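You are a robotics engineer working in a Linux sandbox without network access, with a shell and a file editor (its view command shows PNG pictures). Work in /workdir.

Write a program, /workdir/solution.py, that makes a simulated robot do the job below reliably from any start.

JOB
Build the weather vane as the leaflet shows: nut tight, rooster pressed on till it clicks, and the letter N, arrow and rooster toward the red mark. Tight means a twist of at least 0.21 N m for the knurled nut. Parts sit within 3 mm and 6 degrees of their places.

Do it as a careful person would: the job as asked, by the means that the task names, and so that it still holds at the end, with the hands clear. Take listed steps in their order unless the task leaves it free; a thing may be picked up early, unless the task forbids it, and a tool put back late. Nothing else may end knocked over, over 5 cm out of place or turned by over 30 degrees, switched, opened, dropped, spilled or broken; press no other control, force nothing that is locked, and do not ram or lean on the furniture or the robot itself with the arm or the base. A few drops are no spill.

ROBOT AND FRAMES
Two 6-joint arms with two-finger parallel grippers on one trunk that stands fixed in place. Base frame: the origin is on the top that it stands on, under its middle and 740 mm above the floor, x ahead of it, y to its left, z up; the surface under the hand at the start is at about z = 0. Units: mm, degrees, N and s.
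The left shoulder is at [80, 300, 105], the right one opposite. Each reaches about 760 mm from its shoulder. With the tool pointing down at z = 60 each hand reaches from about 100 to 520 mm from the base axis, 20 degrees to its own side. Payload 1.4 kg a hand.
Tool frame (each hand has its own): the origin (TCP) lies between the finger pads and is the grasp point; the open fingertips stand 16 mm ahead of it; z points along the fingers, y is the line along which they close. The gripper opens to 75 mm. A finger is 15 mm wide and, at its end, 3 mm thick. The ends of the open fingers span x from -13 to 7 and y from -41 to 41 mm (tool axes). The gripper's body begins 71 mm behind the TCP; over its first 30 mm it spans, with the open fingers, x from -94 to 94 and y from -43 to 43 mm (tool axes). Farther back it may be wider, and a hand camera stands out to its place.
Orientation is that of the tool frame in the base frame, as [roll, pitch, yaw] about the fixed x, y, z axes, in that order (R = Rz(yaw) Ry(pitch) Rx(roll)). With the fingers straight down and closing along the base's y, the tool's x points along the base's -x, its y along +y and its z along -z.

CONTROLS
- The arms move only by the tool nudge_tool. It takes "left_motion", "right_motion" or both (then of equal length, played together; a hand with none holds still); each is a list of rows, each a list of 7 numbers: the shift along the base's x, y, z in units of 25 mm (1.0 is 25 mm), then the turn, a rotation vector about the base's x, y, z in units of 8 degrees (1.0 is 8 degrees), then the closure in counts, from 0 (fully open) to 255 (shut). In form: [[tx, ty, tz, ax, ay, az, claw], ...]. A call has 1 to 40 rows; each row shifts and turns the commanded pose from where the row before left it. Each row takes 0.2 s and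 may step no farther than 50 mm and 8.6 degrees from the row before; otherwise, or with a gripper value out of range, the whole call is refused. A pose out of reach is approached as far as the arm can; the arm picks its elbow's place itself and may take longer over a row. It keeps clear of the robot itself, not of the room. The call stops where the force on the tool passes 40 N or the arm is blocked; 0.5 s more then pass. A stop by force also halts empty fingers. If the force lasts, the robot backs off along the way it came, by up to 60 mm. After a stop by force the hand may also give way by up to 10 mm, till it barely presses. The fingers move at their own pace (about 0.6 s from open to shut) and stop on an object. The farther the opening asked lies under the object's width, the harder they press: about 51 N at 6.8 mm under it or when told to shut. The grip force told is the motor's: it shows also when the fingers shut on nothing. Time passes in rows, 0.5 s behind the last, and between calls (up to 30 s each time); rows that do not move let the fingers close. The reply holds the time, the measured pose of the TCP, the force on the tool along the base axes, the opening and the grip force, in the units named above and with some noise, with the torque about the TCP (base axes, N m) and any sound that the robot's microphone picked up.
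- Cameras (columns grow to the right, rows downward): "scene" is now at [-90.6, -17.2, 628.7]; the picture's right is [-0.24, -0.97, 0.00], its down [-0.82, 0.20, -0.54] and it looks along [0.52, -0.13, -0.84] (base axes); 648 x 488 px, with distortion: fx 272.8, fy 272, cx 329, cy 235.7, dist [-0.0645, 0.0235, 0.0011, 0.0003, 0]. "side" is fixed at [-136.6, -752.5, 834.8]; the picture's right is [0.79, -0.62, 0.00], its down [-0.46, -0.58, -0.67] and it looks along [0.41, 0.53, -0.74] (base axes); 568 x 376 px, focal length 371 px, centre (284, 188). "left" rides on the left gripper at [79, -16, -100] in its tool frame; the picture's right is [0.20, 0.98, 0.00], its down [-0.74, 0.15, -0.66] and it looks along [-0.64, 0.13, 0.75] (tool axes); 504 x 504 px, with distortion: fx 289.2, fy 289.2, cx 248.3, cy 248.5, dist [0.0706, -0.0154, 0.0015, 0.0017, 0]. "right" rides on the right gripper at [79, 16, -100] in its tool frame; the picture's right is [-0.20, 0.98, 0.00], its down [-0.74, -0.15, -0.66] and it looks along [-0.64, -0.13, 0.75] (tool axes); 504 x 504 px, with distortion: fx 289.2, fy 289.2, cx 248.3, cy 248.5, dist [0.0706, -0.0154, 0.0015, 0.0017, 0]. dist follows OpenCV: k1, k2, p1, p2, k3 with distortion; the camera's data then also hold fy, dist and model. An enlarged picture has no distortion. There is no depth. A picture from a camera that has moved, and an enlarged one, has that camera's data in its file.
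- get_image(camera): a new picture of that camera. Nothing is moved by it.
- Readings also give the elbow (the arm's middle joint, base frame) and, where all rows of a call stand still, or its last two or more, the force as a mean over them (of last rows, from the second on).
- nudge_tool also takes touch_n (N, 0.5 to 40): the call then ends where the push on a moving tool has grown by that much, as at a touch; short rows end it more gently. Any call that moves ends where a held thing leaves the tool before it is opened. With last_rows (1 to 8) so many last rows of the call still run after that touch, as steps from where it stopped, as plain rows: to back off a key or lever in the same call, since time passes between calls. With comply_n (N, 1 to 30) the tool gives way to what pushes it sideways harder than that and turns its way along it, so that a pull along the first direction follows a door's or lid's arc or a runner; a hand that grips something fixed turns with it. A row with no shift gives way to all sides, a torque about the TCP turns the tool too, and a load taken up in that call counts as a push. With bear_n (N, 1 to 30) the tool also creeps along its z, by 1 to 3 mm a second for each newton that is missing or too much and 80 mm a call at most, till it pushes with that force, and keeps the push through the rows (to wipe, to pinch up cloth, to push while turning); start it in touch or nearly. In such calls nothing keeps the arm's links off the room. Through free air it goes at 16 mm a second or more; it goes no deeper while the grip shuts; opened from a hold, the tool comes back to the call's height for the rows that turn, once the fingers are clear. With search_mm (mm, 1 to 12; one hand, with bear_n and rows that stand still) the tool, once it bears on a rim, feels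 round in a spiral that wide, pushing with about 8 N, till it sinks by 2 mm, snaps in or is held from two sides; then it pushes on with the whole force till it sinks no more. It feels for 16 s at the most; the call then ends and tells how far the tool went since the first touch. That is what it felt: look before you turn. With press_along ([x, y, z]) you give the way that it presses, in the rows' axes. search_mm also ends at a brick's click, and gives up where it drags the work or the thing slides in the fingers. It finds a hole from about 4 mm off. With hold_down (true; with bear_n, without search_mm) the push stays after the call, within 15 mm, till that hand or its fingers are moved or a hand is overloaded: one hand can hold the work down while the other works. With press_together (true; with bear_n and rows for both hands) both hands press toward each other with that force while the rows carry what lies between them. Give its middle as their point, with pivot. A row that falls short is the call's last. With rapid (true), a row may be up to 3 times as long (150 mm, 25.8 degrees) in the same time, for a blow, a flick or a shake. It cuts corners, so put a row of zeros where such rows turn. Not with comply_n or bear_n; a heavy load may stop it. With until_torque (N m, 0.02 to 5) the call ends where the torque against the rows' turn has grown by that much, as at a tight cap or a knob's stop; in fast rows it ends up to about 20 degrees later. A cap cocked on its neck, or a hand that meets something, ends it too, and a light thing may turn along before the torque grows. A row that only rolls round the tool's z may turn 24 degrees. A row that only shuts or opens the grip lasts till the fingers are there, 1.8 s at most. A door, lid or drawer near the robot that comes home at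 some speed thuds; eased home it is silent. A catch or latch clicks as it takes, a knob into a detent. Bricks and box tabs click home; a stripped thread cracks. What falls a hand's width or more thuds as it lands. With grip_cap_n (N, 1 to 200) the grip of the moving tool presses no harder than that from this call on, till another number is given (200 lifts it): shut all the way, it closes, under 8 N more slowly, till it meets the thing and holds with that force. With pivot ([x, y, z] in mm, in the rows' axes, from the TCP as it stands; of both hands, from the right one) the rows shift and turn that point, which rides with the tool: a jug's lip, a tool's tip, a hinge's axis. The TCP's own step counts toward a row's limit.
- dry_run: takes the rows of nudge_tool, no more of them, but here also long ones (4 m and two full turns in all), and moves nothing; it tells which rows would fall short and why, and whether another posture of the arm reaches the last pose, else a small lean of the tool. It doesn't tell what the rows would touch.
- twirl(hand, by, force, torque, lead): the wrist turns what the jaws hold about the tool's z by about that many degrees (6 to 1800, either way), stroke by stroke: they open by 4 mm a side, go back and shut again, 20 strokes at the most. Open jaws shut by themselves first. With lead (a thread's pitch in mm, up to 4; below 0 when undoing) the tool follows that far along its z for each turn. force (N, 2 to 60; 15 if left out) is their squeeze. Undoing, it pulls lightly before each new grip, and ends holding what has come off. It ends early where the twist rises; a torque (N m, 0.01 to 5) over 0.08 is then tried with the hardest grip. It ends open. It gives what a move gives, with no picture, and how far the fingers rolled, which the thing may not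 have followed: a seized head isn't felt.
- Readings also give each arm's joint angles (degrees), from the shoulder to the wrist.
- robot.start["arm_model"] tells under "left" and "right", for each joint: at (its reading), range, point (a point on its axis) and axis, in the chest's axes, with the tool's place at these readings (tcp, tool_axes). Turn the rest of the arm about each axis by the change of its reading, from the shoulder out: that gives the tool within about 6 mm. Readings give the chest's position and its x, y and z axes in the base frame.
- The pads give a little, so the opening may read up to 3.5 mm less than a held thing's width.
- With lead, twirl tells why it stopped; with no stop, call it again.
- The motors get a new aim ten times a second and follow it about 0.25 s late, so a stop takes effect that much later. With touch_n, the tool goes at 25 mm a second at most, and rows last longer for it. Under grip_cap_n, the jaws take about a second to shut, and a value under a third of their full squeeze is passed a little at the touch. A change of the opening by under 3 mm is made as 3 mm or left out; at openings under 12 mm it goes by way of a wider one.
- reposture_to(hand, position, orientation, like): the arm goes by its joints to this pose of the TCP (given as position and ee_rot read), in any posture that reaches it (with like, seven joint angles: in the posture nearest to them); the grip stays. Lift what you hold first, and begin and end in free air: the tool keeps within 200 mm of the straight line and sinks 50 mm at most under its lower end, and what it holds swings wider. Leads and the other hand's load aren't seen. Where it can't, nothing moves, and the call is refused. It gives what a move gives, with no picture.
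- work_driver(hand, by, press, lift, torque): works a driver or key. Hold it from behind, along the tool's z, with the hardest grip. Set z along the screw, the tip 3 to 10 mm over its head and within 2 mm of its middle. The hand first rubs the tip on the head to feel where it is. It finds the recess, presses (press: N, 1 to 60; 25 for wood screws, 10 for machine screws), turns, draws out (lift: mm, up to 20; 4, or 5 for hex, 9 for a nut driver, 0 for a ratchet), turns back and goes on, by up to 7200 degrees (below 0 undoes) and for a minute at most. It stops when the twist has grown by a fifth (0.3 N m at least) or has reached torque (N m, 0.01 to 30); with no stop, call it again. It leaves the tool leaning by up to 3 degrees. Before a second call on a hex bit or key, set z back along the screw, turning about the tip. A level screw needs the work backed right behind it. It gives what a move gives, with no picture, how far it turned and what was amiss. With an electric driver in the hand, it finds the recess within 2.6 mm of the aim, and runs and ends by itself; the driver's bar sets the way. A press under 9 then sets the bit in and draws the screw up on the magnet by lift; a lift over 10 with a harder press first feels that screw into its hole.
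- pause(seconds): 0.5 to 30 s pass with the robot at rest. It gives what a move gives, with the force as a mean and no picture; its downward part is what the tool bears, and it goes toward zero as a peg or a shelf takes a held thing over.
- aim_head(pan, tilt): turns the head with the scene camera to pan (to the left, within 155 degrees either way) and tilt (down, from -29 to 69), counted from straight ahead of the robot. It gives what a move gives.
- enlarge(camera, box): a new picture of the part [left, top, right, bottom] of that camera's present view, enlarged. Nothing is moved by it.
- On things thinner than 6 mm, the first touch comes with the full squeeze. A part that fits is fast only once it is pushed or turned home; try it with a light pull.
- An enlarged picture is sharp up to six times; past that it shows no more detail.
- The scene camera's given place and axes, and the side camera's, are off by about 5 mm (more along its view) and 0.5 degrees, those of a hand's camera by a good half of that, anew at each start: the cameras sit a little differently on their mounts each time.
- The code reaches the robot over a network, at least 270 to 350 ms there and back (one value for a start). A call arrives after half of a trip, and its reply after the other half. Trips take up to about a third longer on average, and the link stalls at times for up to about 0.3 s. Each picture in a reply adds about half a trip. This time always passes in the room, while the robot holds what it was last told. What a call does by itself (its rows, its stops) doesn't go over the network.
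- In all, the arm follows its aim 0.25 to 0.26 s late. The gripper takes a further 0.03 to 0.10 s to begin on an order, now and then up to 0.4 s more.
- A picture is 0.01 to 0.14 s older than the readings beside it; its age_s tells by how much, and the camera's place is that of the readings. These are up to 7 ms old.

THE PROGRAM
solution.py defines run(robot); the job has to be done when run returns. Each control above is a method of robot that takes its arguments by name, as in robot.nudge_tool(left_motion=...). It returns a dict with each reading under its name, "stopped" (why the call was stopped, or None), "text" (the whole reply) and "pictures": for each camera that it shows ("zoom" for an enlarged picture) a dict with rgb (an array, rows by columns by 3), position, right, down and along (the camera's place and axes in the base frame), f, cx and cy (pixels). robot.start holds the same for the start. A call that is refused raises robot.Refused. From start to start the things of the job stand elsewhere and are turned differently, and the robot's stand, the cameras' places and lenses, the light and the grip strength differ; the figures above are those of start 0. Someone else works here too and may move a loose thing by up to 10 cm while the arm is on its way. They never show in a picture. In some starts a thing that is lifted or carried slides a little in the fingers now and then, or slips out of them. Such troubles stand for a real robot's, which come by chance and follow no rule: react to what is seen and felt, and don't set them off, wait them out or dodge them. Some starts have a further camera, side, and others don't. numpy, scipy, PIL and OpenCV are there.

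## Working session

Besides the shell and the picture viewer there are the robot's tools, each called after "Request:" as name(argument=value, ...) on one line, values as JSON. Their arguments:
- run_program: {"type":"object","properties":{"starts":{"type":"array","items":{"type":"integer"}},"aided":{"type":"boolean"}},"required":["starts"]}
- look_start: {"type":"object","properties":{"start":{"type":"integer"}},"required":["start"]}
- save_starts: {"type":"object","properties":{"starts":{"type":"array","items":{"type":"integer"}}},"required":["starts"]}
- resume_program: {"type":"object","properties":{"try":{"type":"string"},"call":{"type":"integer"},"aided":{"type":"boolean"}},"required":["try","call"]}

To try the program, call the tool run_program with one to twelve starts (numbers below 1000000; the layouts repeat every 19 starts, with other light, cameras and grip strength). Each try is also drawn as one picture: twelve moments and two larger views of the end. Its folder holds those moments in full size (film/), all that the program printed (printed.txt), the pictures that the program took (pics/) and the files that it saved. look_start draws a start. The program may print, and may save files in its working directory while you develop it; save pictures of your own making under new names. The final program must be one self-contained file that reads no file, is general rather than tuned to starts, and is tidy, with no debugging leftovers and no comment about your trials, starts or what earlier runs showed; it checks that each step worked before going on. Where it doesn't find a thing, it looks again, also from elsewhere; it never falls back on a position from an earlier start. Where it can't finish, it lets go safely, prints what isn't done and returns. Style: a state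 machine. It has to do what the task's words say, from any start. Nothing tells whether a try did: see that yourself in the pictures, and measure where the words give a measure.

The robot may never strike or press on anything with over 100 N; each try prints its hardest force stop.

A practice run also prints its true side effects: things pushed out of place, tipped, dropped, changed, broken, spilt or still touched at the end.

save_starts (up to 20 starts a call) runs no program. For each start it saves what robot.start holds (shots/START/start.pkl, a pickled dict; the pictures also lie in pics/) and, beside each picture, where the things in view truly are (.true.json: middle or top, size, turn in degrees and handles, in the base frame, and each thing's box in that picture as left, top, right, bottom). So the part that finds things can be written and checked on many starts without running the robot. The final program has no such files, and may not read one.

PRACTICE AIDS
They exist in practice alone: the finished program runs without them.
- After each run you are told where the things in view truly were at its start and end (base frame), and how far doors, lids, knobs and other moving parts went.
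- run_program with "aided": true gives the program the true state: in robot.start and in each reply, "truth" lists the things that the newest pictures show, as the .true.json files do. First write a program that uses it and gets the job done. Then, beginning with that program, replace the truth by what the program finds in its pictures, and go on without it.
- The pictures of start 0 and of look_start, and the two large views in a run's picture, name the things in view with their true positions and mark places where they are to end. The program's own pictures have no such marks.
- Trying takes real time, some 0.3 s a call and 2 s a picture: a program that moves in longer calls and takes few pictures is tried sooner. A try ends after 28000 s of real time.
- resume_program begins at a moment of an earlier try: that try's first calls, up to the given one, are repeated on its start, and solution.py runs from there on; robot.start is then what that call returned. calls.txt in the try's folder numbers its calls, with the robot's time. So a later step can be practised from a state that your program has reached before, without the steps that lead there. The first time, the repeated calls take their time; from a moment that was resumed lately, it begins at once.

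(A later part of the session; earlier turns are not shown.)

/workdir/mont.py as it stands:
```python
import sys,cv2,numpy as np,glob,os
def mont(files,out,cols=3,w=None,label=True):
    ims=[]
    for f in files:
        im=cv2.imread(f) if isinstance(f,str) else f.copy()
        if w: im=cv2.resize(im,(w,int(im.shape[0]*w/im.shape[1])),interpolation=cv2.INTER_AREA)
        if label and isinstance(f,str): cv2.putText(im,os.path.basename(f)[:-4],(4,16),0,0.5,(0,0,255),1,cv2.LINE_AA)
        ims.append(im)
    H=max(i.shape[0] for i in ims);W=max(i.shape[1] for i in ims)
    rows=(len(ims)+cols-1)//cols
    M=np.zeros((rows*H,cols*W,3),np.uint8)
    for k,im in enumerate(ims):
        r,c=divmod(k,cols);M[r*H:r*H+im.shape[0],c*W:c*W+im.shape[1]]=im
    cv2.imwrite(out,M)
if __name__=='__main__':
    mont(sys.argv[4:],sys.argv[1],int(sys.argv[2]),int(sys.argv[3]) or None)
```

```bash
cd /workdir && cat src/s40_plan.py dev/lib.py dev/devrob.py dev/dv.py
```

```text
# ---------------------------------------------------------------- clearance and paths

def _rod(a, b, radius, count):
    return [(*p, radius) for p in np.linspace(a, b, count)]


def _finger_balls():
    """Balls (x, y beyond the pad, z, radius) that fill one finger."""
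    balls = []
    for z, far, thick in ((13, -10, 4), (6, -13, 5), (-2, -17, 7), (-11, -22, 10), (-22, -30, 14), (-35, -42, 19),
                          (-48, -58, 24), (-60, -94, 24)):
        r = thick / 2
        balls += _rod((9 - r, r, z), (far + r, r, z), r, int(np.ceil((9 - far) / max(thick * 0.8, 5))))
    return np.array(balls)


FINGER_BALLS = _finger_balls()
BODY_BALLS = np.array([(x, y, -84, 15) for x in np.linspace(-80, -8, 5) for y in np.linspace(-30, 30, 4)]
                      + _rod((-44, 0, -115), (-44, 0, -170), 33, 4) + [(-85, 0, -110, 20)])
ARM_BALLS = (np.array(_rod((0, 0, 60), (0, 0, 264), 44, 6)),
             np.array(_rod((-45, 0, 30), (-60, 0, 245), 40, 7)),
             np.array([(0, 0, -30, 38), (45, 0, -74, 36), (70, 0, -74, 30)]))


def hand_balls(hand, gap):
    camera = np.array([79, 16 * SIDE[hand], -101])
    fingers = [(FINGER_BALLS + (0, gap / 2, 0, 0)) * (1, side, 1, 1) for side in (1, -1)]
    return np.vstack(fingers + [BODY_BALLS, _rod((-5, 0, -135), camera, 7, 9), [(*camera, 18)]])


def place_balls(at, rot, balls):
    """Balls given in a frame (or in many frames at once) in the outer frame."""
    centres = balls[:, :3] @ np.swapaxes(rot, -1, -2) + at[..., None, :]
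    return np.concatenate([centres, np.broadcast_to(balls[:, 3:], centres.shape[:-1] + (1,))], -1)


class Solid:
    """An obstacle: a box, or (with two sizes) a cylinder, about the origin of a frame."""

    def __init__(self, frame, *size):
        self.frame, self.half = frame, np.array(size, float) / 2

    def at(self, frame):
        return Solid(frame @ self.frame, *(2 * self.half))

    def distance(self, points):
        local = (points - self.frame[:3, 3]) @ self.frame[:3, :3]
        if len(self.half) == 2:
            local = np.stack([norm(local[..., :2]), local[..., 2]], -1)
        beyond = np.abs(local) - self.half
        return norm(np.maximum(beyond, 0)) + np.minimum(beyond.max(-1), 0)


def block(length, width, low, high, x=0.0, y=0.0):
    return Solid(shift(x, y, (low + high) / 2), length, width, high - low)


def post(diameter, low, high, x=0.0, y=0.0):
    return Solid(shift(x, y, (low + high) / 2), diameter, high - low)


STAND = [post(130, 0, 25), post(60, 0, 600, -10), block(120, 120, 540, 720, -90)] + [
    solid for x, y, _ in SHOULDER.values() for solid in (post(100, 0, 145, x + 5, y), block(80, 205, 0, 8, x, y))]


class Space:
    """The room as one arm meets it, with what its hand holds."""

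    def __init__(self, hand, gap, solids, other_joints, load=np.zeros((0, 4))):
        self.hand, self.solids = hand, list(solids) + STAND
        self.tool = np.vstack([hand_balls(hand, gap), load])
        other = HANDS[hand == "right"]
        self.other = np.zeros((0, 4))
        if other_joints is not None:
            coarse = np.array([(-44, 0, -85, 72), (-44, 0, -150, 40), (-15, 0, -25, 58), (70, 0, -104, 32), (25, 0, -120, 22)])
            self.other = np.vstack([place_balls(*link, balls)
                                    for link, balls in zip(links(other, other_joints), (*ARM_BALLS, coarse))])

    def clearance(self, joints):
        """The least distance to anything, for each set of joint angles."""
        upper, fore, wrist, tool = (place_balls(*link, balls) for link, balls in
                                    zip(links(self.hand, np.atleast_2d(joints)), (*ARM_BALLS, self.tool)))
        balls = np.concatenate([upper[:, 2:], fore, wrist, tool], 1)
        centres, radii = balls[..., :3], balls[..., 3]
        least = centres[..., 2] - radii
        low, high = centres.min((0, 1)), centres.max((0, 1))
        for solid in self.solids:
            middle = solid.frame[:3, 3]
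            if norm(middle - np.clip(middle, low, high)) < norm(solid.half) + 100:
                least = np.minimum(least, solid.distance(centres) - radii)
        least = least.min(1)
        for mine, theirs, spare in ((balls, self.other[None], 10), (tool, upper, 0)):
            if theirs.shape[1]:
                squares = (dot(mine[..., :3], mine[..., :3])[:, :, None] + dot(theirs[..., :3], theirs[..., :3])[:, None]
                           - 2 * mine[..., :3] @ np.swapaxes(theirs[..., :3], 1, 2))
                apart = np.sqrt(np.maximum(squares, 0)) - mine[:, :, None, 3] - theirs[:, None, :, 3]
                least = np.minimum(least, apart.min((1, 2)) - spare)
        return least

    def route(self, start, goal, margin=22.0):
        """Joint-space waypoints from start to goal that keep the margin, except where the ends lie closer."""
        ends = np.minimum(self.clearance([start, goal]) - 1, margin)

        def free(a, b):
            way = np.linspace(a, b, int(np.abs(b - a).max() / 2) + 2)
            need = np.minimum(*(end + 0.6 * np.abs(way - q).max(1) for end, q in zip(ends, (start, goal))))
            need = np.minimum(need, margin)
            return all((self.clearance(way[k::4]) >= need[k::4]).all() for k in (2, 0, 1, 3) if len(way) > k)

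        if free(start, goal):
            return [goal]
        random = np.random.default_rng(0)
        low = np.maximum(LIMITS[self.hand][:, 0] + 3, np.minimum(start, goal) - 50)
        high = np.minimum(LIMITS[self.hand][:, 1] - 3, np.maximum(start, goal) + 50)
        low[2] = max(low[2], 30)
        trees = [[start]], [[goal]]
        for turn in range(1500):
            mine, theirs = trees[turn % 2], trees[1 - turn % 2]
            aim = random.uniform(low, high)
            branch = min(mine, key=lambda way: norm(way[-1] - aim))
            new = branch[-1] + (aim - branch[-1]) * min(1, random.uniform(10, 45) / norm(aim - branch[-1]))
            if not free(branch[-1], new):
                continue
            mine.append(branch + [new])
            meeting = min(theirs, key=lambda way: norm(way[-1] - new))
            if free(new, meeting[-1]):
                way = (mine[-1] + meeting[::-1])[::1 if turn % 2 == 0 else -1]
                short = [0]
                while short[-1] < len(way) - 1:
                    short.append(next(k for k in range(len(way) - 1, short[-1], -1)
                                      if k == short[-1] + 1 or free(way[short[-1]], way[k])))
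                return [way[k] for k in short[1:]]
        return None


import glob,os
for _f in sorted(glob.glob('/workdir/src/s*.py')):
    exec(compile(open(_f).read(),_f,'exec'),globals())
np.set_printoptions(precision=2,suppress=True,linewidth=200)
from lib import *
import pickle,json
class Dev:
    """Exploration helper (uses truth)."""
    def __init__(s,robot):
        s.r=robot;s.last=robot.start;s.claw={'left':0,'right':0};s.log=[];s.truth={};s.note(robot.start)
        s.cam=dict(robot.start.get('pictures',{}));s.extra=[];s.load={h:np.zeros((0,4)) for h in HANDS};s.skip=set()
        s.mount={h:inverse(s.pose(h))@campose(s.cam[h]) for h in HANDS if h in s.cam}
    def note(s,r):
        for t in r.get('truth') or []: s.truth[t['name']]=t
        if 'left_position' in r: s.last=r
        return r
    def pose(s,h):
        a=s.last[h+'_ee_rot'];return pose(rz(a[2])@ry(a[1])@rx(a[0]),s.last[h+'_position'])
    def q(s,h): return backward(h,s.pose(h))
    def solids(s):
        o=list(s.extra)
        for n,t in s.truth.items():
            if n in s.skip: continue
            F=pose(rz(t['yaw']),t['centre'])
            if 'leaflet' in n: o.append(Solid(F@pose(rx(-36)),420,20,330))
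            elif 'can' in n: o+=[Solid(F@shift(x=70),260,150,302),Solid(F,459,40,302)]
            else: o.append(Solid(F,*t['size']))
        return o
    def space(s,h):
        return Space(h,s.last[h+'_finger_gap'],s.solids(),s.q(HANDS[h=='right']),s.load[h])
    def rows(s,h,Ms,**kw):
        cur=s.pose(h);rows=[]
        for M in Ms:
            d=difference(M,cur);rows.append([float(x) for x in np.r_[d[:3]/25,d[3:]/8]]+[s.claw[h]]);cur=M
        for i in range(0,len(rows),40):
            s.note(s.r.nudge_tool(**{h+'_motion':rows[i:i+40]},**kw))
            if s.last['stopped']: print('STOP',s.last['stopped']);break
        return s.last
    def line(s,h,M,mm=25,deg=6,**kw):
        c=s.pose(h);d=difference(M,c)
        n=int(max(1,np.ceil(norm(d[:3])/mm),np.ceil(norm(d[3:])/deg)))
        return s.rows(h,[moved(c,d*k/n) for k in range(1,n+1)],**kw)
    def go(s,h,M,margin=25):
        g=backward(h,M) if M.ndim==2 else M
        way=s.space(h).route(s.q(h),g,margin)
        if way is None: print('no route');return None
        Ms=[];a=s.q(h)
        for b in way:
            n=1
            while 1:
                P=[forward(h,x) for x in np.linspace(a,b,n+1)];d=np.array([difference(A,B) for A,B in zip(P[1:],P)])
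                if norm(d[:,:3]).max()<40 and norm(d[:,3:]).max()<7.5: break
                n+=1
            Ms+=P[1:];a=b
        return s.rows(h,Ms)
    def grip(s,h,c,n=1,**kw):
        s.claw[h]=c;return s.note(s.r.nudge_tool(**{h+'_motion':[[0,0,0,0,0,0,c]]*n},**kw))
    def state(s): return {k:v for k,v in s.last.items() if k not in('pictures','text','truth')}
    def img(s,name,tag=''):
        r=s.note(s.r.get_image(camera=name));s.cam[name]=r['pictures'][name];s.log.append((tag,name,s.cam[name],s.state(),dict(s.truth)));return s.cam[name]
    def curcam(s,name):
        c=dict(s.cam[name])
        if name in HANDS:
            M=s.pose(name)@s.mount[name];c.update(position=M[:3,3],right=M[:3,0],down=M[:3,1],along=M[:3,2])
        return c
    def zoom(s,name,P,size,tag=''):
        c=s.curcam(name);u=proj(c,P)[0];H,W=c['rgb'].shape[:2]
        w=min(W,max(W/6,size*c['f']/((np.array(P)-c['position'])@c['along'])));h=w*H/W
        x=min(max(u[0]-w/2,0),W-w);y=min(max(u[1]-h/2,0),H-h)
        r=s.note(s.r.enlarge(camera=name,box=[float(v) for v in (x,y,x+w,y+h)]));s.log.append((tag,name,r['pictures']['zoom'],s.state(),dict(s.truth)));return r['pictures']['zoom']
    def lookpose(s,h,P,dist,yaw,tilt,px=(0,-0.35)):
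        M=tool_pose((0,0,0),yaw,tilt);C=M@s.mount[h]
        M[:3,3]=np.array(P,float)-C[:3,3]-C[:3,:3]@unit([px[0],px[1],1])*dist;return M
    def ok(s,h,M,c=25):
        q=backward(h,M);return joint_room(h,q)>3 and s.space(h).clearance(q)[0]>c
    def save(s): pickle.dump(s.log,open('log.pkl','wb'))
    def show(s,tag,h):
        r=s.last;print(tag,'t',r['t'],r[h+'_position'],r[h+'_ee_rot'],'F',r[h+'_contact_force'],'M',r[h+'_torque'],'gap',r[h+'_finger_gap'],r[h+'_finger_force'],r['stopped'])
def campose(c): return pose(np.array([c['right'],c['down'],c['along']]).T,c['position'])
def proj(c,P):
    P=np.atleast_2d(P)-np.array(c['position']);z=P@np.array(c['along']);x=P@np.array(c['right'])/z;y=P@np.array(c['down'])/z
    if 'dist' in c:
        k1,k2,p1,p2,k3=c['dist'];r2=x*x+y*y;g=1+k1*r2+k2*r2**2+k3*r2**3
        x,y=x*g+2*p1*x*y+p2*(r2+2*x*x),y*g+p1*(r2+2*y*y)+2*p2*x*y
    return np.c_[c['f']*x+c['cx'],c.get('fy',c['f'])*y+c['cy']]
from devrob import *
sys_path=None
import sys;sys.path.insert(0,'/workdir')
from mont import mont
def draw(view,things,others=[],scale=1,gamma=0.7,crop=None,col=(0,255,0),most=3000):
    im=(255*(view.rgb[...,::-1]/255.)**gamma).astype(np.uint8)
    im=cv2.resize(im,None,fx=scale,fy=scale,interpolation=cv2.INTER_CUBIC)
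    es=edges_of(view,list(things),list(others),most) if things else []
    for e in es:
        for u in e.pixels:
            u=(u+0.5)*scale-0.5;cv2.circle(im,(int(u[0]*16),int(u[1]*16)),8,col,-1,cv2.LINE_AA,4)
    if crop and es:
        P=np.vstack([e.pixels for e in es])*scale
        if len(P):
            a=np.maximum(P.min(0)-crop,0).astype(int);b=(P.max(0)+crop).astype(int);im=im[a[1]:b[1],a[0]:b[0]]
    return im
def fitto(im,w,h=None):
    h=h or w;s=min(w/im.shape[1],h/im.shape[0]);return cv2.resize(im,None,fx=s,fy=s,interpolation=cv2.INTER_AREA if s<1 else cv2.INTER_CUBIC)
def readpose(st,h):
    a=st[h+'_ee_rot'];return pose(rz(a[2])@ry(a[1])@rx(a[0]),st[h+'_position'])
def info(*s): return np.diag(1/np.array(s,float)**2)
def finger0(gap,s):
    F=Shape()
    F.prism([(7,16),(-10,16),(-60,-48),(-94,-62),(-94,-70),(12,-70)],0,4,BLACK,pose(rx(90),(0,s*gap/2+(4 if s>0 else 0),0)))
    F.prism([(s*gap/2,16),(s*(gap/2+3),16),(s*(gap/2+8),-7),(s*(gap/2+25),-48),(s*(gap/2+25),-70),(s*gap/2,-70)],0,11,BLACK,pose(np.array([[0,0,1],[1,0,0],[0,1,0.]])))
    F.box(104,90,-100,-64,BLACK,-41)
    return F
def dimfit(make,p,obs,free,reach=1.5,rounds=3,prior=(50,50,50,50,50,50),verbose=True):
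    """Joint fit of dimensions p (dict) and per-picture poses. obs: list of [view, where, others]."""
    p=dict(p)
    for it in range(rounds):
        sh=make(**p);A=np.eye(len(free))*0.05;b=np.zeros(len(free))
        alt=[]
        for k in free:
            q=dict(p);q[k]+=0.01;alt.append(make(**q))
        sup=[]
        for o in obs:
            view,where,others=o[:3];pr=o[3] if len(o)>3 else prior
            x,_,es=fit(lambda x:[(view,[(sh,moved(where,x))],others)],np.zeros(6),np.zeros(6),info(*pr),(reach,))
            o[1]=where=moved(where,x);sup.append(es[0].found)
            if es[0].found<0.4: continue
            e=edges_of(view,[(sh,where)],others,1500)[0];e.search(max(3,reach*e.scale))
            miss,w,J=e.pull(where,max(1.2,0.35*e.scale));eye=inverse(where)[:3,3]
            from scipy.spatial import cKDTree
            P0=sh.outline_from(eye)[0];cols=[]
            for s2 in alt:
                P1=s2.outline_from(eye)[0];dd,ii=cKDTree(P1).query(e.points);dP=(P1[ii]-e.points)*(dd<0.05)[:,None]/0.01
                cols.append(dot(J[:,:3],dP@where[:3,:3].T))
            K=np.array(cols).T;w=w/np.hypot(0.4,0.12*e.scale)**2*25/w.sum()
            H=J.T@(J*w[:,None])+info(*pr);X=J.T@(K*w[:,None]);S=np.linalg.solve(H,X)
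            A+=K.T@(K*w[:,None])-X.T@S;b+=K.T@(w*miss)-S.T@(J.T@(w*miss))
        dx=np.linalg.solve(A,b)*1.3
        for k,v in zip(free,dx): p[k]+=float(np.clip(v,-1.5,1.5))
    if verbose: print({k:(round(p[k],2),round(float(s),2)) for k,s in zip(free,np.sqrt(np.diag(np.linalg.inv(A))))},'support',np.round(np.percentile(sup,[0,25,50,100]),2))
    return p
_slopes0=View.slopes;_recent=[]
def _slopes(self,blur):
    if self in _recent: _recent.remove(self)
    _recent.append(self)
    while len(_recent)>10: _recent.pop(0)._slopes={}
    return _slopes0(self,blur)
View.slopes=_slopes
```

```bash
cd /workdir && cat src/s00_head.py src/s10_geom.py; cat dev/t2.py dev/t3.py dev/cal15.py; cat solution.py; ls runs shots shots/0; python3 -c "
import json
for t in json.load(open('shots/0/'+[f for f in __import__('os').listdir('shots/0') if f.endswith('.true.json')][0])): print(t)
" 2>&1 | head -30
```

```text
"""Builds the weather vane of the leaflet with two arms."""
import itertools

import cv2
import numpy as np
from scipy.spatial.transform import Rotation

DEG = np.pi / 180
UP = np.array([0.0, 0.0, 1.0])
HANDS = ("right", "left")


class Trouble(Exception):
    """A step did not work out."""


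# ---------------------------------------------------------------- poses

def _turn(angle, i, j):
    """Rotation matrices that turn axis i toward axis j; angle (degrees) may be an array."""
    angle = np.asarray(angle, float) * DEG
    m = np.zeros(angle.shape + (3, 3))
    m[..., 3 - i - j, 3 - i - j] = 1
    m[..., i, i] = m[..., j, j] = np.cos(angle)
    m[..., j, i] = np.sin(angle)
    m[..., i, j] = -m[..., j, i]
    return m


def rx(angle):
    return _turn(angle, 1, 2)


def ry(angle):
    return _turn(angle, 2, 0)


def rz(angle):
    return _turn(angle, 0, 1)


def pose(rot=np.eye(3), at=(0, 0, 0)):
    m = np.eye(4)
    m[:3, :3], m[:3, 3] = rot, at
    return m


def shift(x=0.0, y=0.0, z=0.0):
    return pose(at=(x, y, z))


def inverse(m):
    return pose(m[:3, :3].T, -m[:3, :3].T @ m[:3, 3])


def carry(m, points):
    return np.asarray(points, float) @ m[:3, :3].T + m[:3, 3]


def to_rotvec(rot):
    return Rotation.from_matrix(rot).as_rotvec() / DEG


def from_rotvec(vector):
    return cv2.Rodrigues(np.asarray(vector, float) * DEG)[0]


def twist(six):
    """The pose made of a shift (mm) and a rotation vector (degrees)."""
    return pose(from_rotvec(six[3:]), six[:3])


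def moved(m, six):
    """Pose m shifted along, and turned on the spot about, the outer frame's axes."""
    return pose(from_rotvec(six[3:]) @ m[:3, :3], m[:3, 3] + six[:3])


def difference(a, b):
    """The six numbers for which moved(b, six) is a."""
    return np.r_[a[:3, 3] - b[:3, 3], to_rotvec(a[:3, :3] @ b[:3, :3].T)]


def norm(v):
    return np.linalg.norm(v, axis=-1)


def unit(v):
    v = np.asarray(v, float)
    return v / np.maximum(norm(v), 1e-9)[..., None]


def dot(a, b):
    return (a * b).sum(-1)


def wrap(angle, period=360):
    return (angle + period / 2) % period - period / 2


def heading(m):
    return np.arctan2(m[1, 0], m[0, 0]) / DEG


def lean(m):
    return np.arccos(np.clip(m[2, 2], -1, 1)) / DEG


# ---------------------------------------------------------------- arm kinematics

FINGERS_DOWN = np.diag([-1.0, 1.0, -1.0])
SIDE = {"right": 1, "left": -1}
SHOULDER = {hand: np.array([60.0, -300.0 * side, 105.0]) for hand, side in SIDE.items()}
UPPER_ARM = np.array([0.0, 0.0, 264.0])
FOREARM = np.array([-60.0, 0.0, 245.0])
WRIST = np.array([0.0, 0.0, -73.9])
HAND = np.array([44.0, 0.0, 166.3])
LIMITS = {hand: np.array([sorted((-148 * side, 173 * side)), (-88, 118), (2, 175), (-88, 88), (-88, 88), (-118, 118)], float)
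          for hand, side in SIDE.items()}


def tool_pose(at, yaw=0.0, tilt=0.0):
    """Fingers down, closing level; a positive tilt swings the fingertips toward yaw and lowers the camera."""
    return pose(rz(yaw) @ ry(-tilt) @ FINGERS_DOWN, at)


def links(hand, q):
    """Origin and axes of upper arm, forearm, wrist and tool; q may hold many sets of joint angles."""
    q = np.asarray(q, float)
    base = rz(q[..., 0])
    upper = base @ ry(q[..., 1])
    fore = upper @ ry(q[..., 2])
    wrist = fore @ ry(q[..., 3] - 180)
    tool = wrist @ rx(q[..., 4]) @ rz(q[..., 5]) @ FINGERS_DOWN
    shoulder = SHOULDER[hand] + 20 * base[..., 0]
    elbow = shoulder + upper @ UPPER_ARM
    joint = elbow + fore @ FOREARM
    return (shoulder, upper), (elbow, fore), (joint, wrist), (joint + wrist @ WRIST + tool @ HAND, tool)


def forward(hand, q):
    at, rot = links(hand, q)[3]
    return pose(rot, at)


def backward(hand, m):
    """Joint angles that put the tool at pose m, or None where the arm is too short."""
    joint = m[:3, 3] - m[:3, :3] @ HAND - SHOULDER[hand]
    swing = np.arctan2(joint[1], joint[0]) / DEG
    rot = rz(-swing) @ m[:3, :3] @ FINGERS_DOWN
    pitch = np.arctan2(rot[0, 2], rot[2, 2]) / DEG
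    reach = np.array([np.hypot(*joint[:2]) - 20, 0, joint[2]]) - ry(pitch) @ WRIST
    a, b = norm(UPPER_ARM), norm(FOREARM)
    cosine = (reach @ reach - a * a - b * b) / (2 * a * b)
    if abs(cosine) > 1:
        return None
    bend = np.arccos(cosine)
    shoulder = (np.arctan2(reach[0], reach[2]) - np.arctan2(b * np.sin(bend), a + b * cosine)) / DEG
    elbow = (bend - np.arctan2(FOREARM[0], FOREARM[2])) / DEG
    return np.array([swing, shoulder, elbow, pitch + 180 - shoulder - elbow,
                     np.arcsin(np.clip(-rot[1, 2], -1, 1)) / DEG, np.arctan2(rot[1, 0], rot[1, 1]) / DEG])


def joint_room(hand, q):
    """Degrees left to the nearest joint limit; the elbow also keeps away from full stretch."""
    if q is None:
        return -90.0
    return min((q - LIMITS[hand][:, 0]).min(), (LIMITS[hand][:, 1] - q).min(), q[2] - 28)


from dv import *
import time
def base(L=170,W=126,H=14,P=68,PH=18,S=26,SH=56,hole=13,sx=72.5,sy=52,sr=4.5,px=26,pr=4.5,t0=41,t1=81,tw=20,sh=16,ph=20):
    s=Shape(2).box(L,W,0,H,WOOD).box(P,P,H,PH,BLACK).box(S,S,PH,SH,BLACK).mark(rectangle(hole,hole),SH,BLACK)
    s.mark(np.array([(t0,tw),(t0,-tw),(t1,0)]),H,RED)
    for a in (1,-1):
        for b in (1,-1):
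            s.lathe([(sr,H),(sr,sh)],STEEL,shift(a*sx,b*sy),False).lathe([(pr,PH),(pr,ph)],STEEL,shift(a*px,b*px),False)
    return s
if __name__=='__main__':
  allobs=[];ims=[]
  for run,B in (('005_start10',(390,-108)),('005_start15',(398,-2.5))):
    log=pickle.load(open(f'../runs/{run}/log.pkl','rb'));sh=base()
    v=View(log[0][2]);best=(0,)
    for yaw in range(-120,-60,3):
        W=inverse(v.given)@pose(rz(yaw),(*B,0));s,sc=best_shift(v,edges_of(v,[(sh,W)],[]),60)
        if sc>best[0]: best=(sc,yaw,moved(W,np.r_[s/v.focal*W[2,3],0,0,0,0]))
    W=best[2];x,_,e=fit(lambda x:[(v,[(sh,moved(W,x))],[])],np.zeros(6),np.zeros(6),info(20,20,20,2,2,5),(4,2,1))
    B=v.given@moved(W,x);print(B[:3,3],heading(B),lean(B),e[0].found);B=pose(rz(heading(B)),B[:3,3]*[1,1,0])
    allobs.append([v,moved(W,x),[],(50,)*6,run,'scene',None,B])
    t=time.time()
    for tag,h,pic,st,tr in log[1:]:
        v=View(pic);C=inverse(v.given);W=C@B;oth=[(finger0(75,s),C@readpose(st,h)) for s in (1,-1)]
        best=(0,)
        for roll in (-4,0,4):
            W1=pose(from_rotvec(unit(W[:3,3])*roll))@W
            s,sc=best_shift(v,edges_of(v,[(sh,W1)],oth),60)
            if sc>best[0]: best=(sc,s,W1)
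        sc,s,W1=best;u=v.project(W1[:3,3]);W1=pose(from_rotvec(np.cross(unit(v.ray(u)),unit(v.ray(u+s)))/DEG))@W1
        x,_,e=fit(lambda x:[(v,[(sh,moved(W1,x))],oth)],np.zeros(6),np.zeros(6),info(20,20,20,5,5,5),(8,4,2,1))
        allobs.append([v,moved(W1,x),oth,(50,)*6,run,h,st,B,e[0].found])
    print(time.time()-t,np.array([o[-1] for o in allobs[-52:]]))
  import inspect
  p={k:v.default for k,v in inspect.signature(base).parameters.items()}
  p=dimfit(base,p,allobs[::2],[k for k in p if k!='sx'],rounds=5);dimfit(base,p,allobs,['L'],rounds=1)
  for o in allobs: o[0]._slopes={}
  pickle.dump((p,[o[1:2]+o[4:]+[o[0].given] for o in allobs]),open('/tmp/baseobs.pkl','wb'))
  sh=base(**p)
  mont([fitto(draw(o[0],[(sh,o[1])],o[2],2,crop=20),640,520) for o in [allobs[i] for i in (0,10,20,35,60,90)]],'../v/a.png',3)
from dv import *
from scipy.optimize import least_squares
p,obs=pickle.load(open('/tmp/baseobs.pkl','rb'))
def model(h,q,x,mode,dq):
    q=q+x[10:16]*('j' in mode)
    if 'b' in mode: q=q+x[28:34]*np.sign(dq)
    M=forward(h,q)
    if 'w' in mode: M=moved(M,x[16:22])
    if 'B' in mode: S=shift(*SHOULDER[h]);M=S@twist(x[22:28])@inverse(S)@M
    if 'g' in mode:
        L=links(h,q);d=M[:3,3]-SHOULDER[h];rad=np.hypot(*d[:2]);ax=np.cross(UP,unit(d*[1,1,0]))
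        M=moved(M,np.r_[0,0,x[34]*(rad-350)/100,ax*x[35]*(rad-350)/100])
    return M
for run in ('005_start10','005_start15'):
  for h in HANDS:
    O=[o for o in obs if o[1]==run and o[2]==h]
    B=O[0][4];Q=[];WW=[]
    for W,_,_,st,_,f,G in O:
        Hr=readpose(st,h);mount=inverse(Hr)@G;Q.append(backward(h,Hr));WW.append(W)
    Q=np.array(Q);DQ=np.diff(Q,axis=0,prepend=Q[:1])
    def res(x,mode):
        Bx=moved(B,np.r_[x[0],x[1],0,0,0,x[2]]);r=[]
        for q,W,dq in zip(Q,WW,DQ):
            W=W.copy();W[:3,3]*=1+x[3]*0.01
            C=model(h,q,x,mode,dq)@mount@twist(x[4:10])
            r.append(difference(C@W,Bx)*[1,1,1,3,3,3])
        return np.r_[np.ravel(r),x[:3]/[5,5,.5],x[3]/2,x[4:10]/[3,3,3,.4,.4,.4],x[10:16]/2,x[16:22]/[5,5,5,3,3,3],x[22:28]/[5,5,5,1,1,1],x[28:]]
    for mode in ('w','j','jw','jB','jwg','jwb','jwBgb'):
        s=least_squares(res,np.zeros(36),args=(mode,),loss='soft_l1');r=s.fun[:6*len(Q)].reshape(-1,6)/[1,1,1,3,3,3]
        print(run,h,mode,'rms',r.std(0),*(['sc',round(s.x[3],2),'m',s.x[4:10],'j',s.x[10:16],'w',s.x[16:22]] if mode=='jw' else []),*([s.x[28:34]] if mode=='jwb' else []))
from dv import *
from scipy.optimize import least_squares
p,obs=pickle.load(open('/tmp/baseobs.pkl','rb'))
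CAL={}
for h in HANDS:
    O=[o for o in obs if o[1]=='005_start15' and o[2]==h];B=pose(rz(-90),(397.3,3,0))
    def res(x):
        r=[]
        for W,_,_,st,_,f,G in O:
            Hr=readpose(st,h);C=moved(forward(h,backward(h,Hr)+x[:6]),x[12:])@inverse(Hr)@G@twist(x[6:12])
            r.append(difference(C@W,B)*[1,1,1,3,3,3])
        return np.r_[np.ravel(r),x[:6]/2,x[6:12]/[3,3,3,.4,.4,.4],x[12:]/[5,5,5,3,3,3]]
    CAL[h]=least_squares(res,np.zeros(18),loss='soft_l1').x
def cam15(entry):
    tag,h,pic,st,tr=entry;v=View(pic);x=CAL[h];Hr=readpose(st,h)
    return v,moved(forward(h,backward(h,Hr)+x[:6]),x[12:])@inverse(Hr)@v.given@twist(x[6:12])
def rectify(v,W,xr,zr,s,grid=5,gamma=0.7):
    """W: plane frame (x, z in plane) in camera frame"""
    xs=np.arange(xr[0],xr[1],1/s);zs=np.arange(zr[1],zr[0],-1/s);X,Z=np.meshgrid(xs,zs)
    u=v.project(carry(W,np.stack([X,0*X,Z],-1)));im=cv2.remap(v.rgb,*u.astype(np.float32).transpose(2,0,1),cv2.INTER_CUBIC)
    im=(255*(im[...,::-1]/255.)**gamma).astype(np.uint8);ov=im.copy()
    for x in range(int(np.ceil(xr[0]/grid))*grid,int(xr[1]),grid):
        c=int(round((x-xr[0])*s));ov[:,c]=(255,0,0)
        if x%(2*grid)==0: cv2.putText(im,str(x),(c+2,12),0,0.4,(0,0,255),1);cv2.putText(ov,str(x),(c+2,12),0,0.4,(0,0,255),1)
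    for z in range(int(np.ceil(zr[0]/grid))*grid+grid,int(zr[1]),grid):
        c=int(round((zr[1]-z)*s));ov[c]=(255,0,0)
        if z%(2*grid)==0: cv2.putText(im,str(z),(2,c-2),0,0.4,(0,0,255),1);cv2.putText(ov,str(z),(2,c-2),0,0.4,(0,0,255),1)
    return cv2.addWeighted(im,0.7,ov,0.3,0)
def tpose(t): return pose(rz(t['yaw']),(*t['centre'][:2],0))
import sys;sys.path.insert(0,'/workdir/dev')
from devrob import *
def run(robot):
    d=Dev(robot)
    d.extra=[block(170,210,0,16,398,3),post(60,0,58,398,3)]
    home={h:np.array([-SIDE[h]*35,-25,100,70,0,0.]) for h in HANDS}
    for h in HANDS: d.go(h,home[h])
    rng=np.random.default_rng(1)
    def views(h,name,off,size,n,dist=(170,230),tag=None,want=None):
        t=d.truth[name];F=pose(rz(t['yaw']),t['centre']);P=carry(F,off);c=[]
        for k in range(1500):
            M=d.lookpose(h,P,rng.uniform(*dist),rng.uniform(-180,180),rng.uniform(-50,60),(0,-0.35))
            v=F[:3,:3].T@unit((M@d.mount[h])[:3,3]-P)
            if v[2]>0.05 and d.ok(h,M,25): c.append((M,v))
            if len(c)>80: break
        out=[]
        for w in want or [(0,1,0.1),(0,0,1),(1,1,1),(1,0,0.3)][:n]:
            k=int(np.argmax([np.abs(v)@unit(w) for M,v in c]));out.append(c.pop(k))
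        for M,v in out:
            if d.go(h,M,25) is not None: d.zoom(h,P,size,tag or name)
    views('right','spacer sleeve',(0,0,0),70,3)
    views('right','small copper ball',(0,0,0),80,3)
    views('right','large copper ball',(0,0,0),100,3)
    views('right','compass cross',(0,0,0),250,3,(230,280))
    views('right','compass cross',(0,0,0),70,3,tag='hub')
    views('right','compass cross',(-85,0,0),70,3,tag='end')
    views('right','knurled nut',(0,0,0),70,3)
    d.go('right',home['right'])
    for n in ('north','east','south','west'): views('left',n+' letter',(0,0,5),90,0,want=[(0,1,0.2),(0.3,1,1)])
    views('left','copper rooster',(0,0,0),160,3,(200,260))
    views('left','vane mast',(0,0,80),90,3,tag='masttop')
    views('left','vane mast',(0,0,-70),90,2,tag='mastfoot')
    views('left','vane arrow',(0,0,0),320,3,(260,320))
    views('left','vane arrow',(0,0,0),80,3,tag='arrowhub')
    views('left','letter holder',(0,0,0),330,3,(280,340))
    d.save()
runs:
002_start7
003_start7
004_start7
005_start10
005_start15
006_start15

shots:
0
1
10
11
12
13
14
15
16
17
18
2
3
4
5
6
7
8
9

shots/0:
pics
start.pkl
Traceback (most recent call last):
  File "<string>", line 3, in <module>
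    for t in json.load(open('shots/0/'+[f for f in __import__('os').listdir('shots/0') if f.endswith('.true.json')][0])): print(t)
                                       ~~~~~~~~~~~~~~~~~~~~~~~~~~~~~~~~~~~~~~~~~~~~~~~~~~~~~~~~~~~~~~~~~~~~~~~~~~~~^^^
IndexError: list index out of range
```

```bash
cd /workdir && ls shots/0/pics; python3 -c "
import json,glob
d=json.load(open(sorted(glob.glob('shots/0/pics/*scene*.true.json'))[0]))
print(type(d))
for t in (d if isinstance(d,list) else d.get('things',d)): print(t)
"; python3 - <<'E'
import json,glob
for s in range(19):
    T={}
    for f in glob.glob(f'shots/{s}/pics/*.true.json'):
        d=json.load(open(f))
        for t in (d if isinstance(d,list) else d['things']): T[t['name']]=t
    print(s,' '.join(f"{n.split()[-1][:5] if 'ball' not in n else n[:5]}({t['centre'][0]:.0f},{t['centre'][1]:.0f},{t['yaw']:.0f})" for n,t in sorted(T.items()) if not any(k in n for k in('th letter','st letter','rooster','mast'))))
E
```

```text
000_left.json
000_left.png
000_left.true.json
000_right.json
000_right.png
000_right.true.json
000_scene.json
000_scene.png
000_scene.true.json
000_side.json
000_side.png
000_side.true.json
<class 'dict'>
{'name': 'vane mast', 'centre': [314.0, 95.0, 115.0], 'size': [28.0, 28.0, 208.0], 'yaw': -99.0, 'tilt': 0, 'foot_top_z': [11.0, 219.0], 'box': [227, 192, 256, 243]}
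{'name': 'spacer sleeve', 'centre': [161.0, 5.0, 13.0], 'size': [28.0, 28.0, 25.0], 'yaw': 146.0, 'tilt': 0, 'foot_top_z': [0.0, 25.0], 'box': [289, 282, 302, 297]}
{'name': 'large copper ball', 'centre': [164.0, -115.0, 25.0], 'size': [56.0, 56.0, 50.0], 'yaw': 89.0, 'tilt': 0, 'foot_top_z': [0.0, 50.0], 'box': [332, 263, 356, 287]}
{'name': 'compass cross', 'centre': [379.0, -433.0, 12.0], 'size': [188.0, 188.0, 24.0], 'yaw': -101.0, 'tilt': 0, 'foot_top_z': [0.0, 24.0], 'box': [394, 168, 437, 218]}
{'name': 'north letter', 'centre': [242.0, 217.0, 41.0], 'size': [30.0, 7.0, 56.0], 'yaw': -99.0, 'tilt': 0, 'foot_top_z': [13.0, 69.0], 'box': [190, 267, 211, 279]}
{'name': 'east letter', 'centre': [224.0, 99.0, 41.0], 'size': [30.0, 7.0, 56.0], 'yaw': -99.0, 'tilt': 0, 'foot_top_z': [13.0, 69.0], 'box': [243, 263, 259, 275]}
{'name': 'south letter', 'centre': [251.0, 276.0, 41.0], 'size': [30.0, 7.0, 56.0], 'yaw': -99.0, 'tilt': 0, 'foot_top_z': [13.0, 69.0], 'box': [167, 270, 186, 280]}
{'name': 'west letter', 'centre': [233.0, 158.0, 41.0], 'size': [40.0, 7.0, 56.0], 'yaw': -99.0, 'tilt': 0, 'foot_top_z': [13.0, 69.0], 'box': [215, 265, 235, 276]}
{'name': 'small copper ball', 'centre': [157.0, -261.0, 16.0], 'size': [40.0, 40.0, 32.0], 'yaw': 141.0, 'tilt': 0, 'foot_top_z': [0.0, 32.0], 'box': [392, 258, 409, 275]}
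{'name': 'vane arrow', 'centre': [534.0, 23.0, 23.0], 'size': [257.0, 22.0, 46.0], 'yaw': 82.0, 'tilt': 0, 'foot_top_z': [0.0, 46.0], 'box': [227, 170, 311, 187]}
{'name': 'knurled nut', 'centre': [52.0, -500.0, 7.0], 'size': [31.0, 31.0, 14.0], 'yaw': 145.0, 'tilt': 0, 'foot_top_z': [0.0, 14.0], 'box': [496, 276, 512, 290]}
{'name': 'copper rooster', 'centre': [335.0, 232.0, 70.0], 'size': [102.0, 8.0, 112.0], 'yaw': -99.0, 'tilt': 0, 'foot_top_z': [14.0, 126.0], 'box': [164, 222, 207, 248]}
{'name': 'arrow stand', 'centre': [450.0, 170.0, 16.0], 'size': [70.0, 60.0, 32.0], 'yaw': -90.0, 'tilt': 0, 'foot_top_z': [0.0, 32.0], 'box': [210, 202, 236, 224]}
{'name': 'letter holder', 'centre': [282.0, 181.0, 22.0], 'size': [250.0, 150.0, 43.0], 'yaw': -99.0, 'tilt': 0, 'foot_top_z': [0.0, 43.0], 'box': [167, 233, 270, 295]}
{'name': 'weather vane leaflet', 'centre': [632.0, -455.0, 133.0], 'size': [420.0, 193.0, 265.0], 'yaw': -96.0, 'tilt': 0, 'foot_top_z': [0.0, 265.0], 'box': [337, 50, 483, 165]}
{'name': 'porch watering can', 'centre': [690.0, 300.0, 151.0], 'size': [459.0, 148.0, 302.0], 'yaw': -85.0, 'tilt': 0, 'foot_top_z': [0.0, 302.0], 'handles': [[699.0, 200.0, 289.0]], 'box': [134, 66, 242, 177]}
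0 stand(450,170,-90) cross(379,-433,-101) nut(52,-500,145) large(164,-115,89) holde(282,181,-99) can(690,300,-85) small(157,-261,141) sleev(161,5,146) arrow(534,23,82) leafl(632,-455,-96)
1 stand(450,120,-90) cross(388,-345,13) nut(165,-302,-73) large(286,-545,-94) holde(322,106,-89) can(690,250,-85) small(175,-184,-115) sleev(454,-526,82) arrow(174,195,-77) leafl(634,-453,-93)
2 stand(527,189,-105) cross(353,-260,-10) nut(455,-481,153) large(116,-426,173) holde(324,307,-100) can(740,400,-85) small(537,-60,86) sleev(550,65,-175) arrow(548,236,-122) leafl(667,-368,-92)
3 stand(304,120,-45) cross(571,-286,120) nut(393,-574,8) large(688,-493,-100) holde(189,49,-41) can(382,382,-40) small(304,-348,-85) sleev(210,-169,-178) arrow(457,29,-145) leafl(828,-169,-38)
4 stand(441,-51,-78) cross(370,-603,11) nut(330,-807,-126) large(260,-405,5) holde(230,-98,-57) can(740,100,-85) small(107,-512,-86) sleev(220,-764,177) arrow(508,-182,-115) leafl(718,-591,-86)
5 stand(450,20,-90) cross(360,-498,100) nut(43,-445,-15) large(186,-587,31) holde(298,24,-98) can(690,150,-85) small(275,-680,-79) sleev(227,-223,-88) arrow(535,59,-91) leafl(668,-461,-86)
6 stand(500,70,-90) cross(345,-443,166) nut(262,-287,178) large(127,-672,161) holde(261,93,-73) can(740,200,-85) small(274,-151,102) sleev(181,-587,-16) arrow(584,95,-81) leafl(629,-530,-100)
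7 stand(424,503,-71) cross(361,-42,-90) nut(191,-235,118) large(140,139,-111) holde(239,459,-101) small(241,97,46) sleev(247,175,52) arrow(490,387,-80) leafl(606,-110,-93)
8 stand(500,170,-90) cross(452,-281,-39) nut(253,-275,-66) large(171,-436,154) holde(313,186,-84) can(740,300,-85) small(154,-322,61) sleev(389,-513,-149) arrow(315,12,-176) leafl(698,-452,-90)
9 stand(543,85,-71) cross(288,-260,33) nut(261,-434,-79) large(307,-560,-151) holde(304,130,-77) can(740,300,-85) small(461,-396,-63) sleev(275,-77,-78) arrow(491,136,109) leafl(670,-293,-104)
10 stand(500,170,-90) cross(292,-429,-57) nut(386,-255,118) large(498,-200,162) holde(341,154,-86) can(740,300,-85) small(540,-286,-19) sleev(239,-69,88) arrow(517,5,65) leafl(718,-416,-88)
11 stand(465,25,-68) cross(426,-312,-7) nut(141,-405,32) large(171,-98,140) holde(275,162,-105) can(690,250,-85) small(86,-610,69) sleev(271,-612,-115) arrow(518,-20,-72) leafl(663,-424,-89)
12 stand(500,320,-90) cross(469,-113,-16) nut(376,-351,106) large(257,-216,-55) holde(307,333,-71) can(740,450,-85) small(228,-450,43) sleev(167,19,-162) arrow(273,109,-171) leafl(698,-220,-90)
13 stand(500,170,-90) cross(183,-98,-19) nut(399,-424,-104) large(433,-286,-65) holde(331,198,-81) can(740,300,-85) small(251,-287,75) sleev(307,-465,-149) arrow(506,-12,103) leafl(669,-374,-85)
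14 stand(523,218,-110) cross(475,-335,-13) nut(320,-363,169) large(246,-30,71) holde(317,313,-98) can(740,400,-85) small(93,-85,-118) sleev(192,-322,118) arrow(517,82,-148) leafl(705,-299,-88)
15 stand(519,223,-85) cross(428,-298,137) nut(133,-211,-100) large(242,-236,110) holde(329,310,-72) can(740,400,-85) small(268,-25,-177) sleev(343,101,-144) arrow(567,174,-66) leafl(699,-235,-91)
16 stand(543,198,-97) cross(420,-196,99) nut(423,-382,37) large(120,-147,143) holde(308,282,-93) can(740,400,-85) small(260,-157,95) sleev(305,-415,-43) arrow(567,275,101) leafl(679,-288,-90)
17 stand(498,96,-70) cross(447,-284,86) nut(430,-422,24) large(199,-526,113) holde(306,192,-100) can(740,300,-85) small(361,-468,-70) sleev(533,-64,166) arrow(532,167,-92) leafl(697,-420,-95)
18 stand(500,70,-90) cross(457,-420,110) nut(98,-460,101) large(282,-243,118) holde(269,97,-117) can(740,200,-85) small(137,-525,-39) sleev(529,-118,-41) arrow(588,49,-96) leafl(707,-441,-92)
```

View /workdir/start0/pics/000_scene.png

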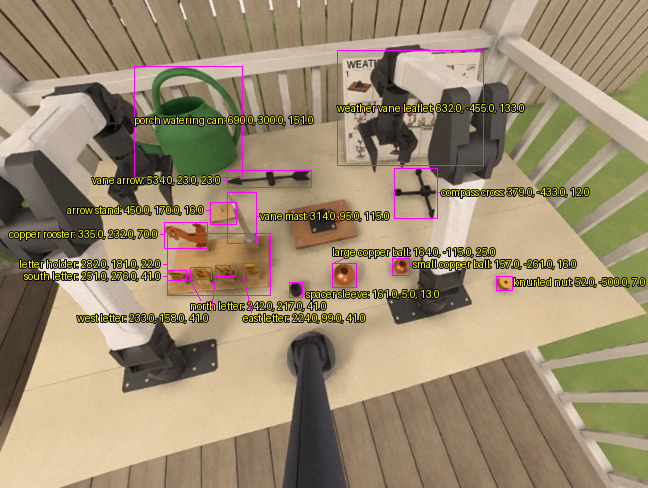

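```bash
cd /workdir && ls runs/002_start7/pics/*.png runs/004_start7/pics/*.png runs/003_start7/pics/*.png; python3 mont.py v/a.png 3 640 runs/004_start7/pics/00[3-8]_zoom.png
```

```text
runs/002_start7/pics/000_left.png
runs/002_start7/pics/000_right.png
runs/002_start7/pics/000_scene.png
runs/002_start7/pics/000_side.png
runs/002_start7/pics/001_zoom.png
runs/002_start7/pics/002_zoom.png
runs/002_start7/pics/003_zoom.png
runs/002_start7/pics/004_zoom.png
runs/002_start7/pics/005_zoom.png
runs/002_start7/pics/006_zoom.png
runs/002_start7/pics/007_zoom.png
runs/002_start7/pics/008_zoom.png
runs/002_start7/pics/009_zoom.png
runs/002_start7/pics/010_zoom.png
runs/002_start7/pics/012_zoom.png
runs/003_start7/pics/000_left.png
runs/003_start7/pics/000_right.png
runs/003_start7/pics/000_scene.png
runs/003_start7/pics/000_side.png
runs/004_start7/pics/000_left.png
runs/004_start7/pics/000_right.png
runs/004_start7/pics/000_scene.png
runs/004_start7/pics/000_side.png
runs/004_start7/pics/003_right.png
runs/004_start7/pics/004_zoom.png
runs/004_start7/pics/005_zoom.png
runs/004_start7/pics/007_zoom.png
runs/004_start7/pics/008_zoom.png
runs/004_start7/pics/010_scene.png
runs/004_start7/pics/012_zoom.png
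runs/004_start7/pics/015_zoom.png
runs/004_start7/pics/017_zoom.png
runs/004_start7/pics/020_zoom.png
```

View /workdir/v/a.png

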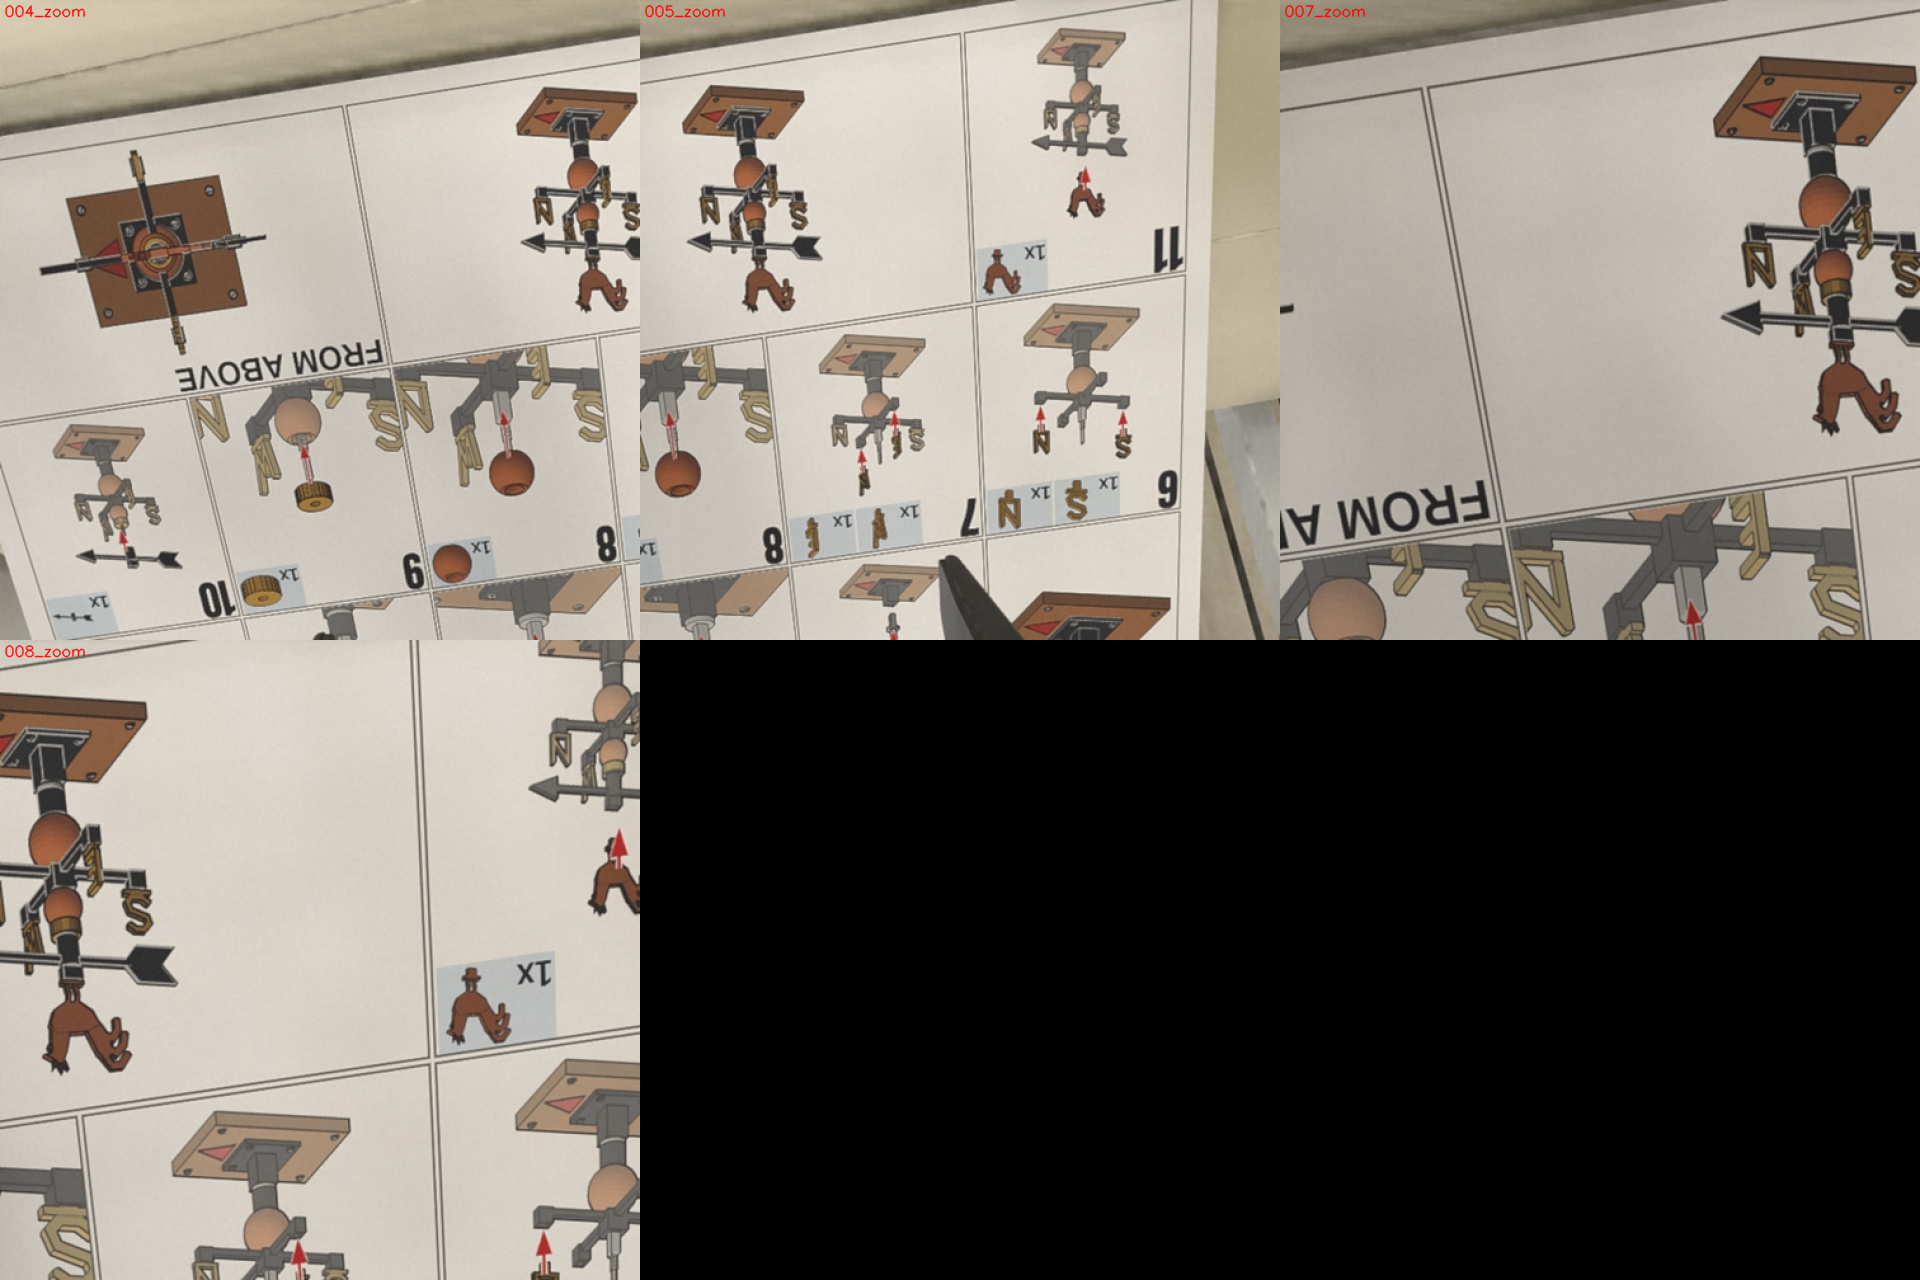

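```bash
cd /workdir && python3 - <<'E'
import cv2,numpy as np
def c(f,box,s):
    im=cv2.imread(f);H,W=im.shape[:2];k=W/640
    x0,y0,x1,y1=[int(v*k) for v in box];im=im[y0:y1,x0:x1][::-1,::-1]
    return cv2.resize(im,(600,int(600*im.shape[0]/im.shape[1])),interpolation=cv2.INTER_CUBIC)
P='runs/004_start7/pics/'
ims=[c(P+'007_zoom.png',(480,170,640,330),4),c(P+'007_zoom.png',(300,480,560,640),4),c(P+'005_zoom.png',(150,480,290,570),4),c(P+'005_zoom.png',(180,380,300,500),4),c(P+'008_zoom.png',(0,160,170,330),4),c(P+'004_zoom.png',(410,350,620,500),4)]
from mont import mont
mont(ims,'v/a.png',3)
E
```

```text
(no output)
```

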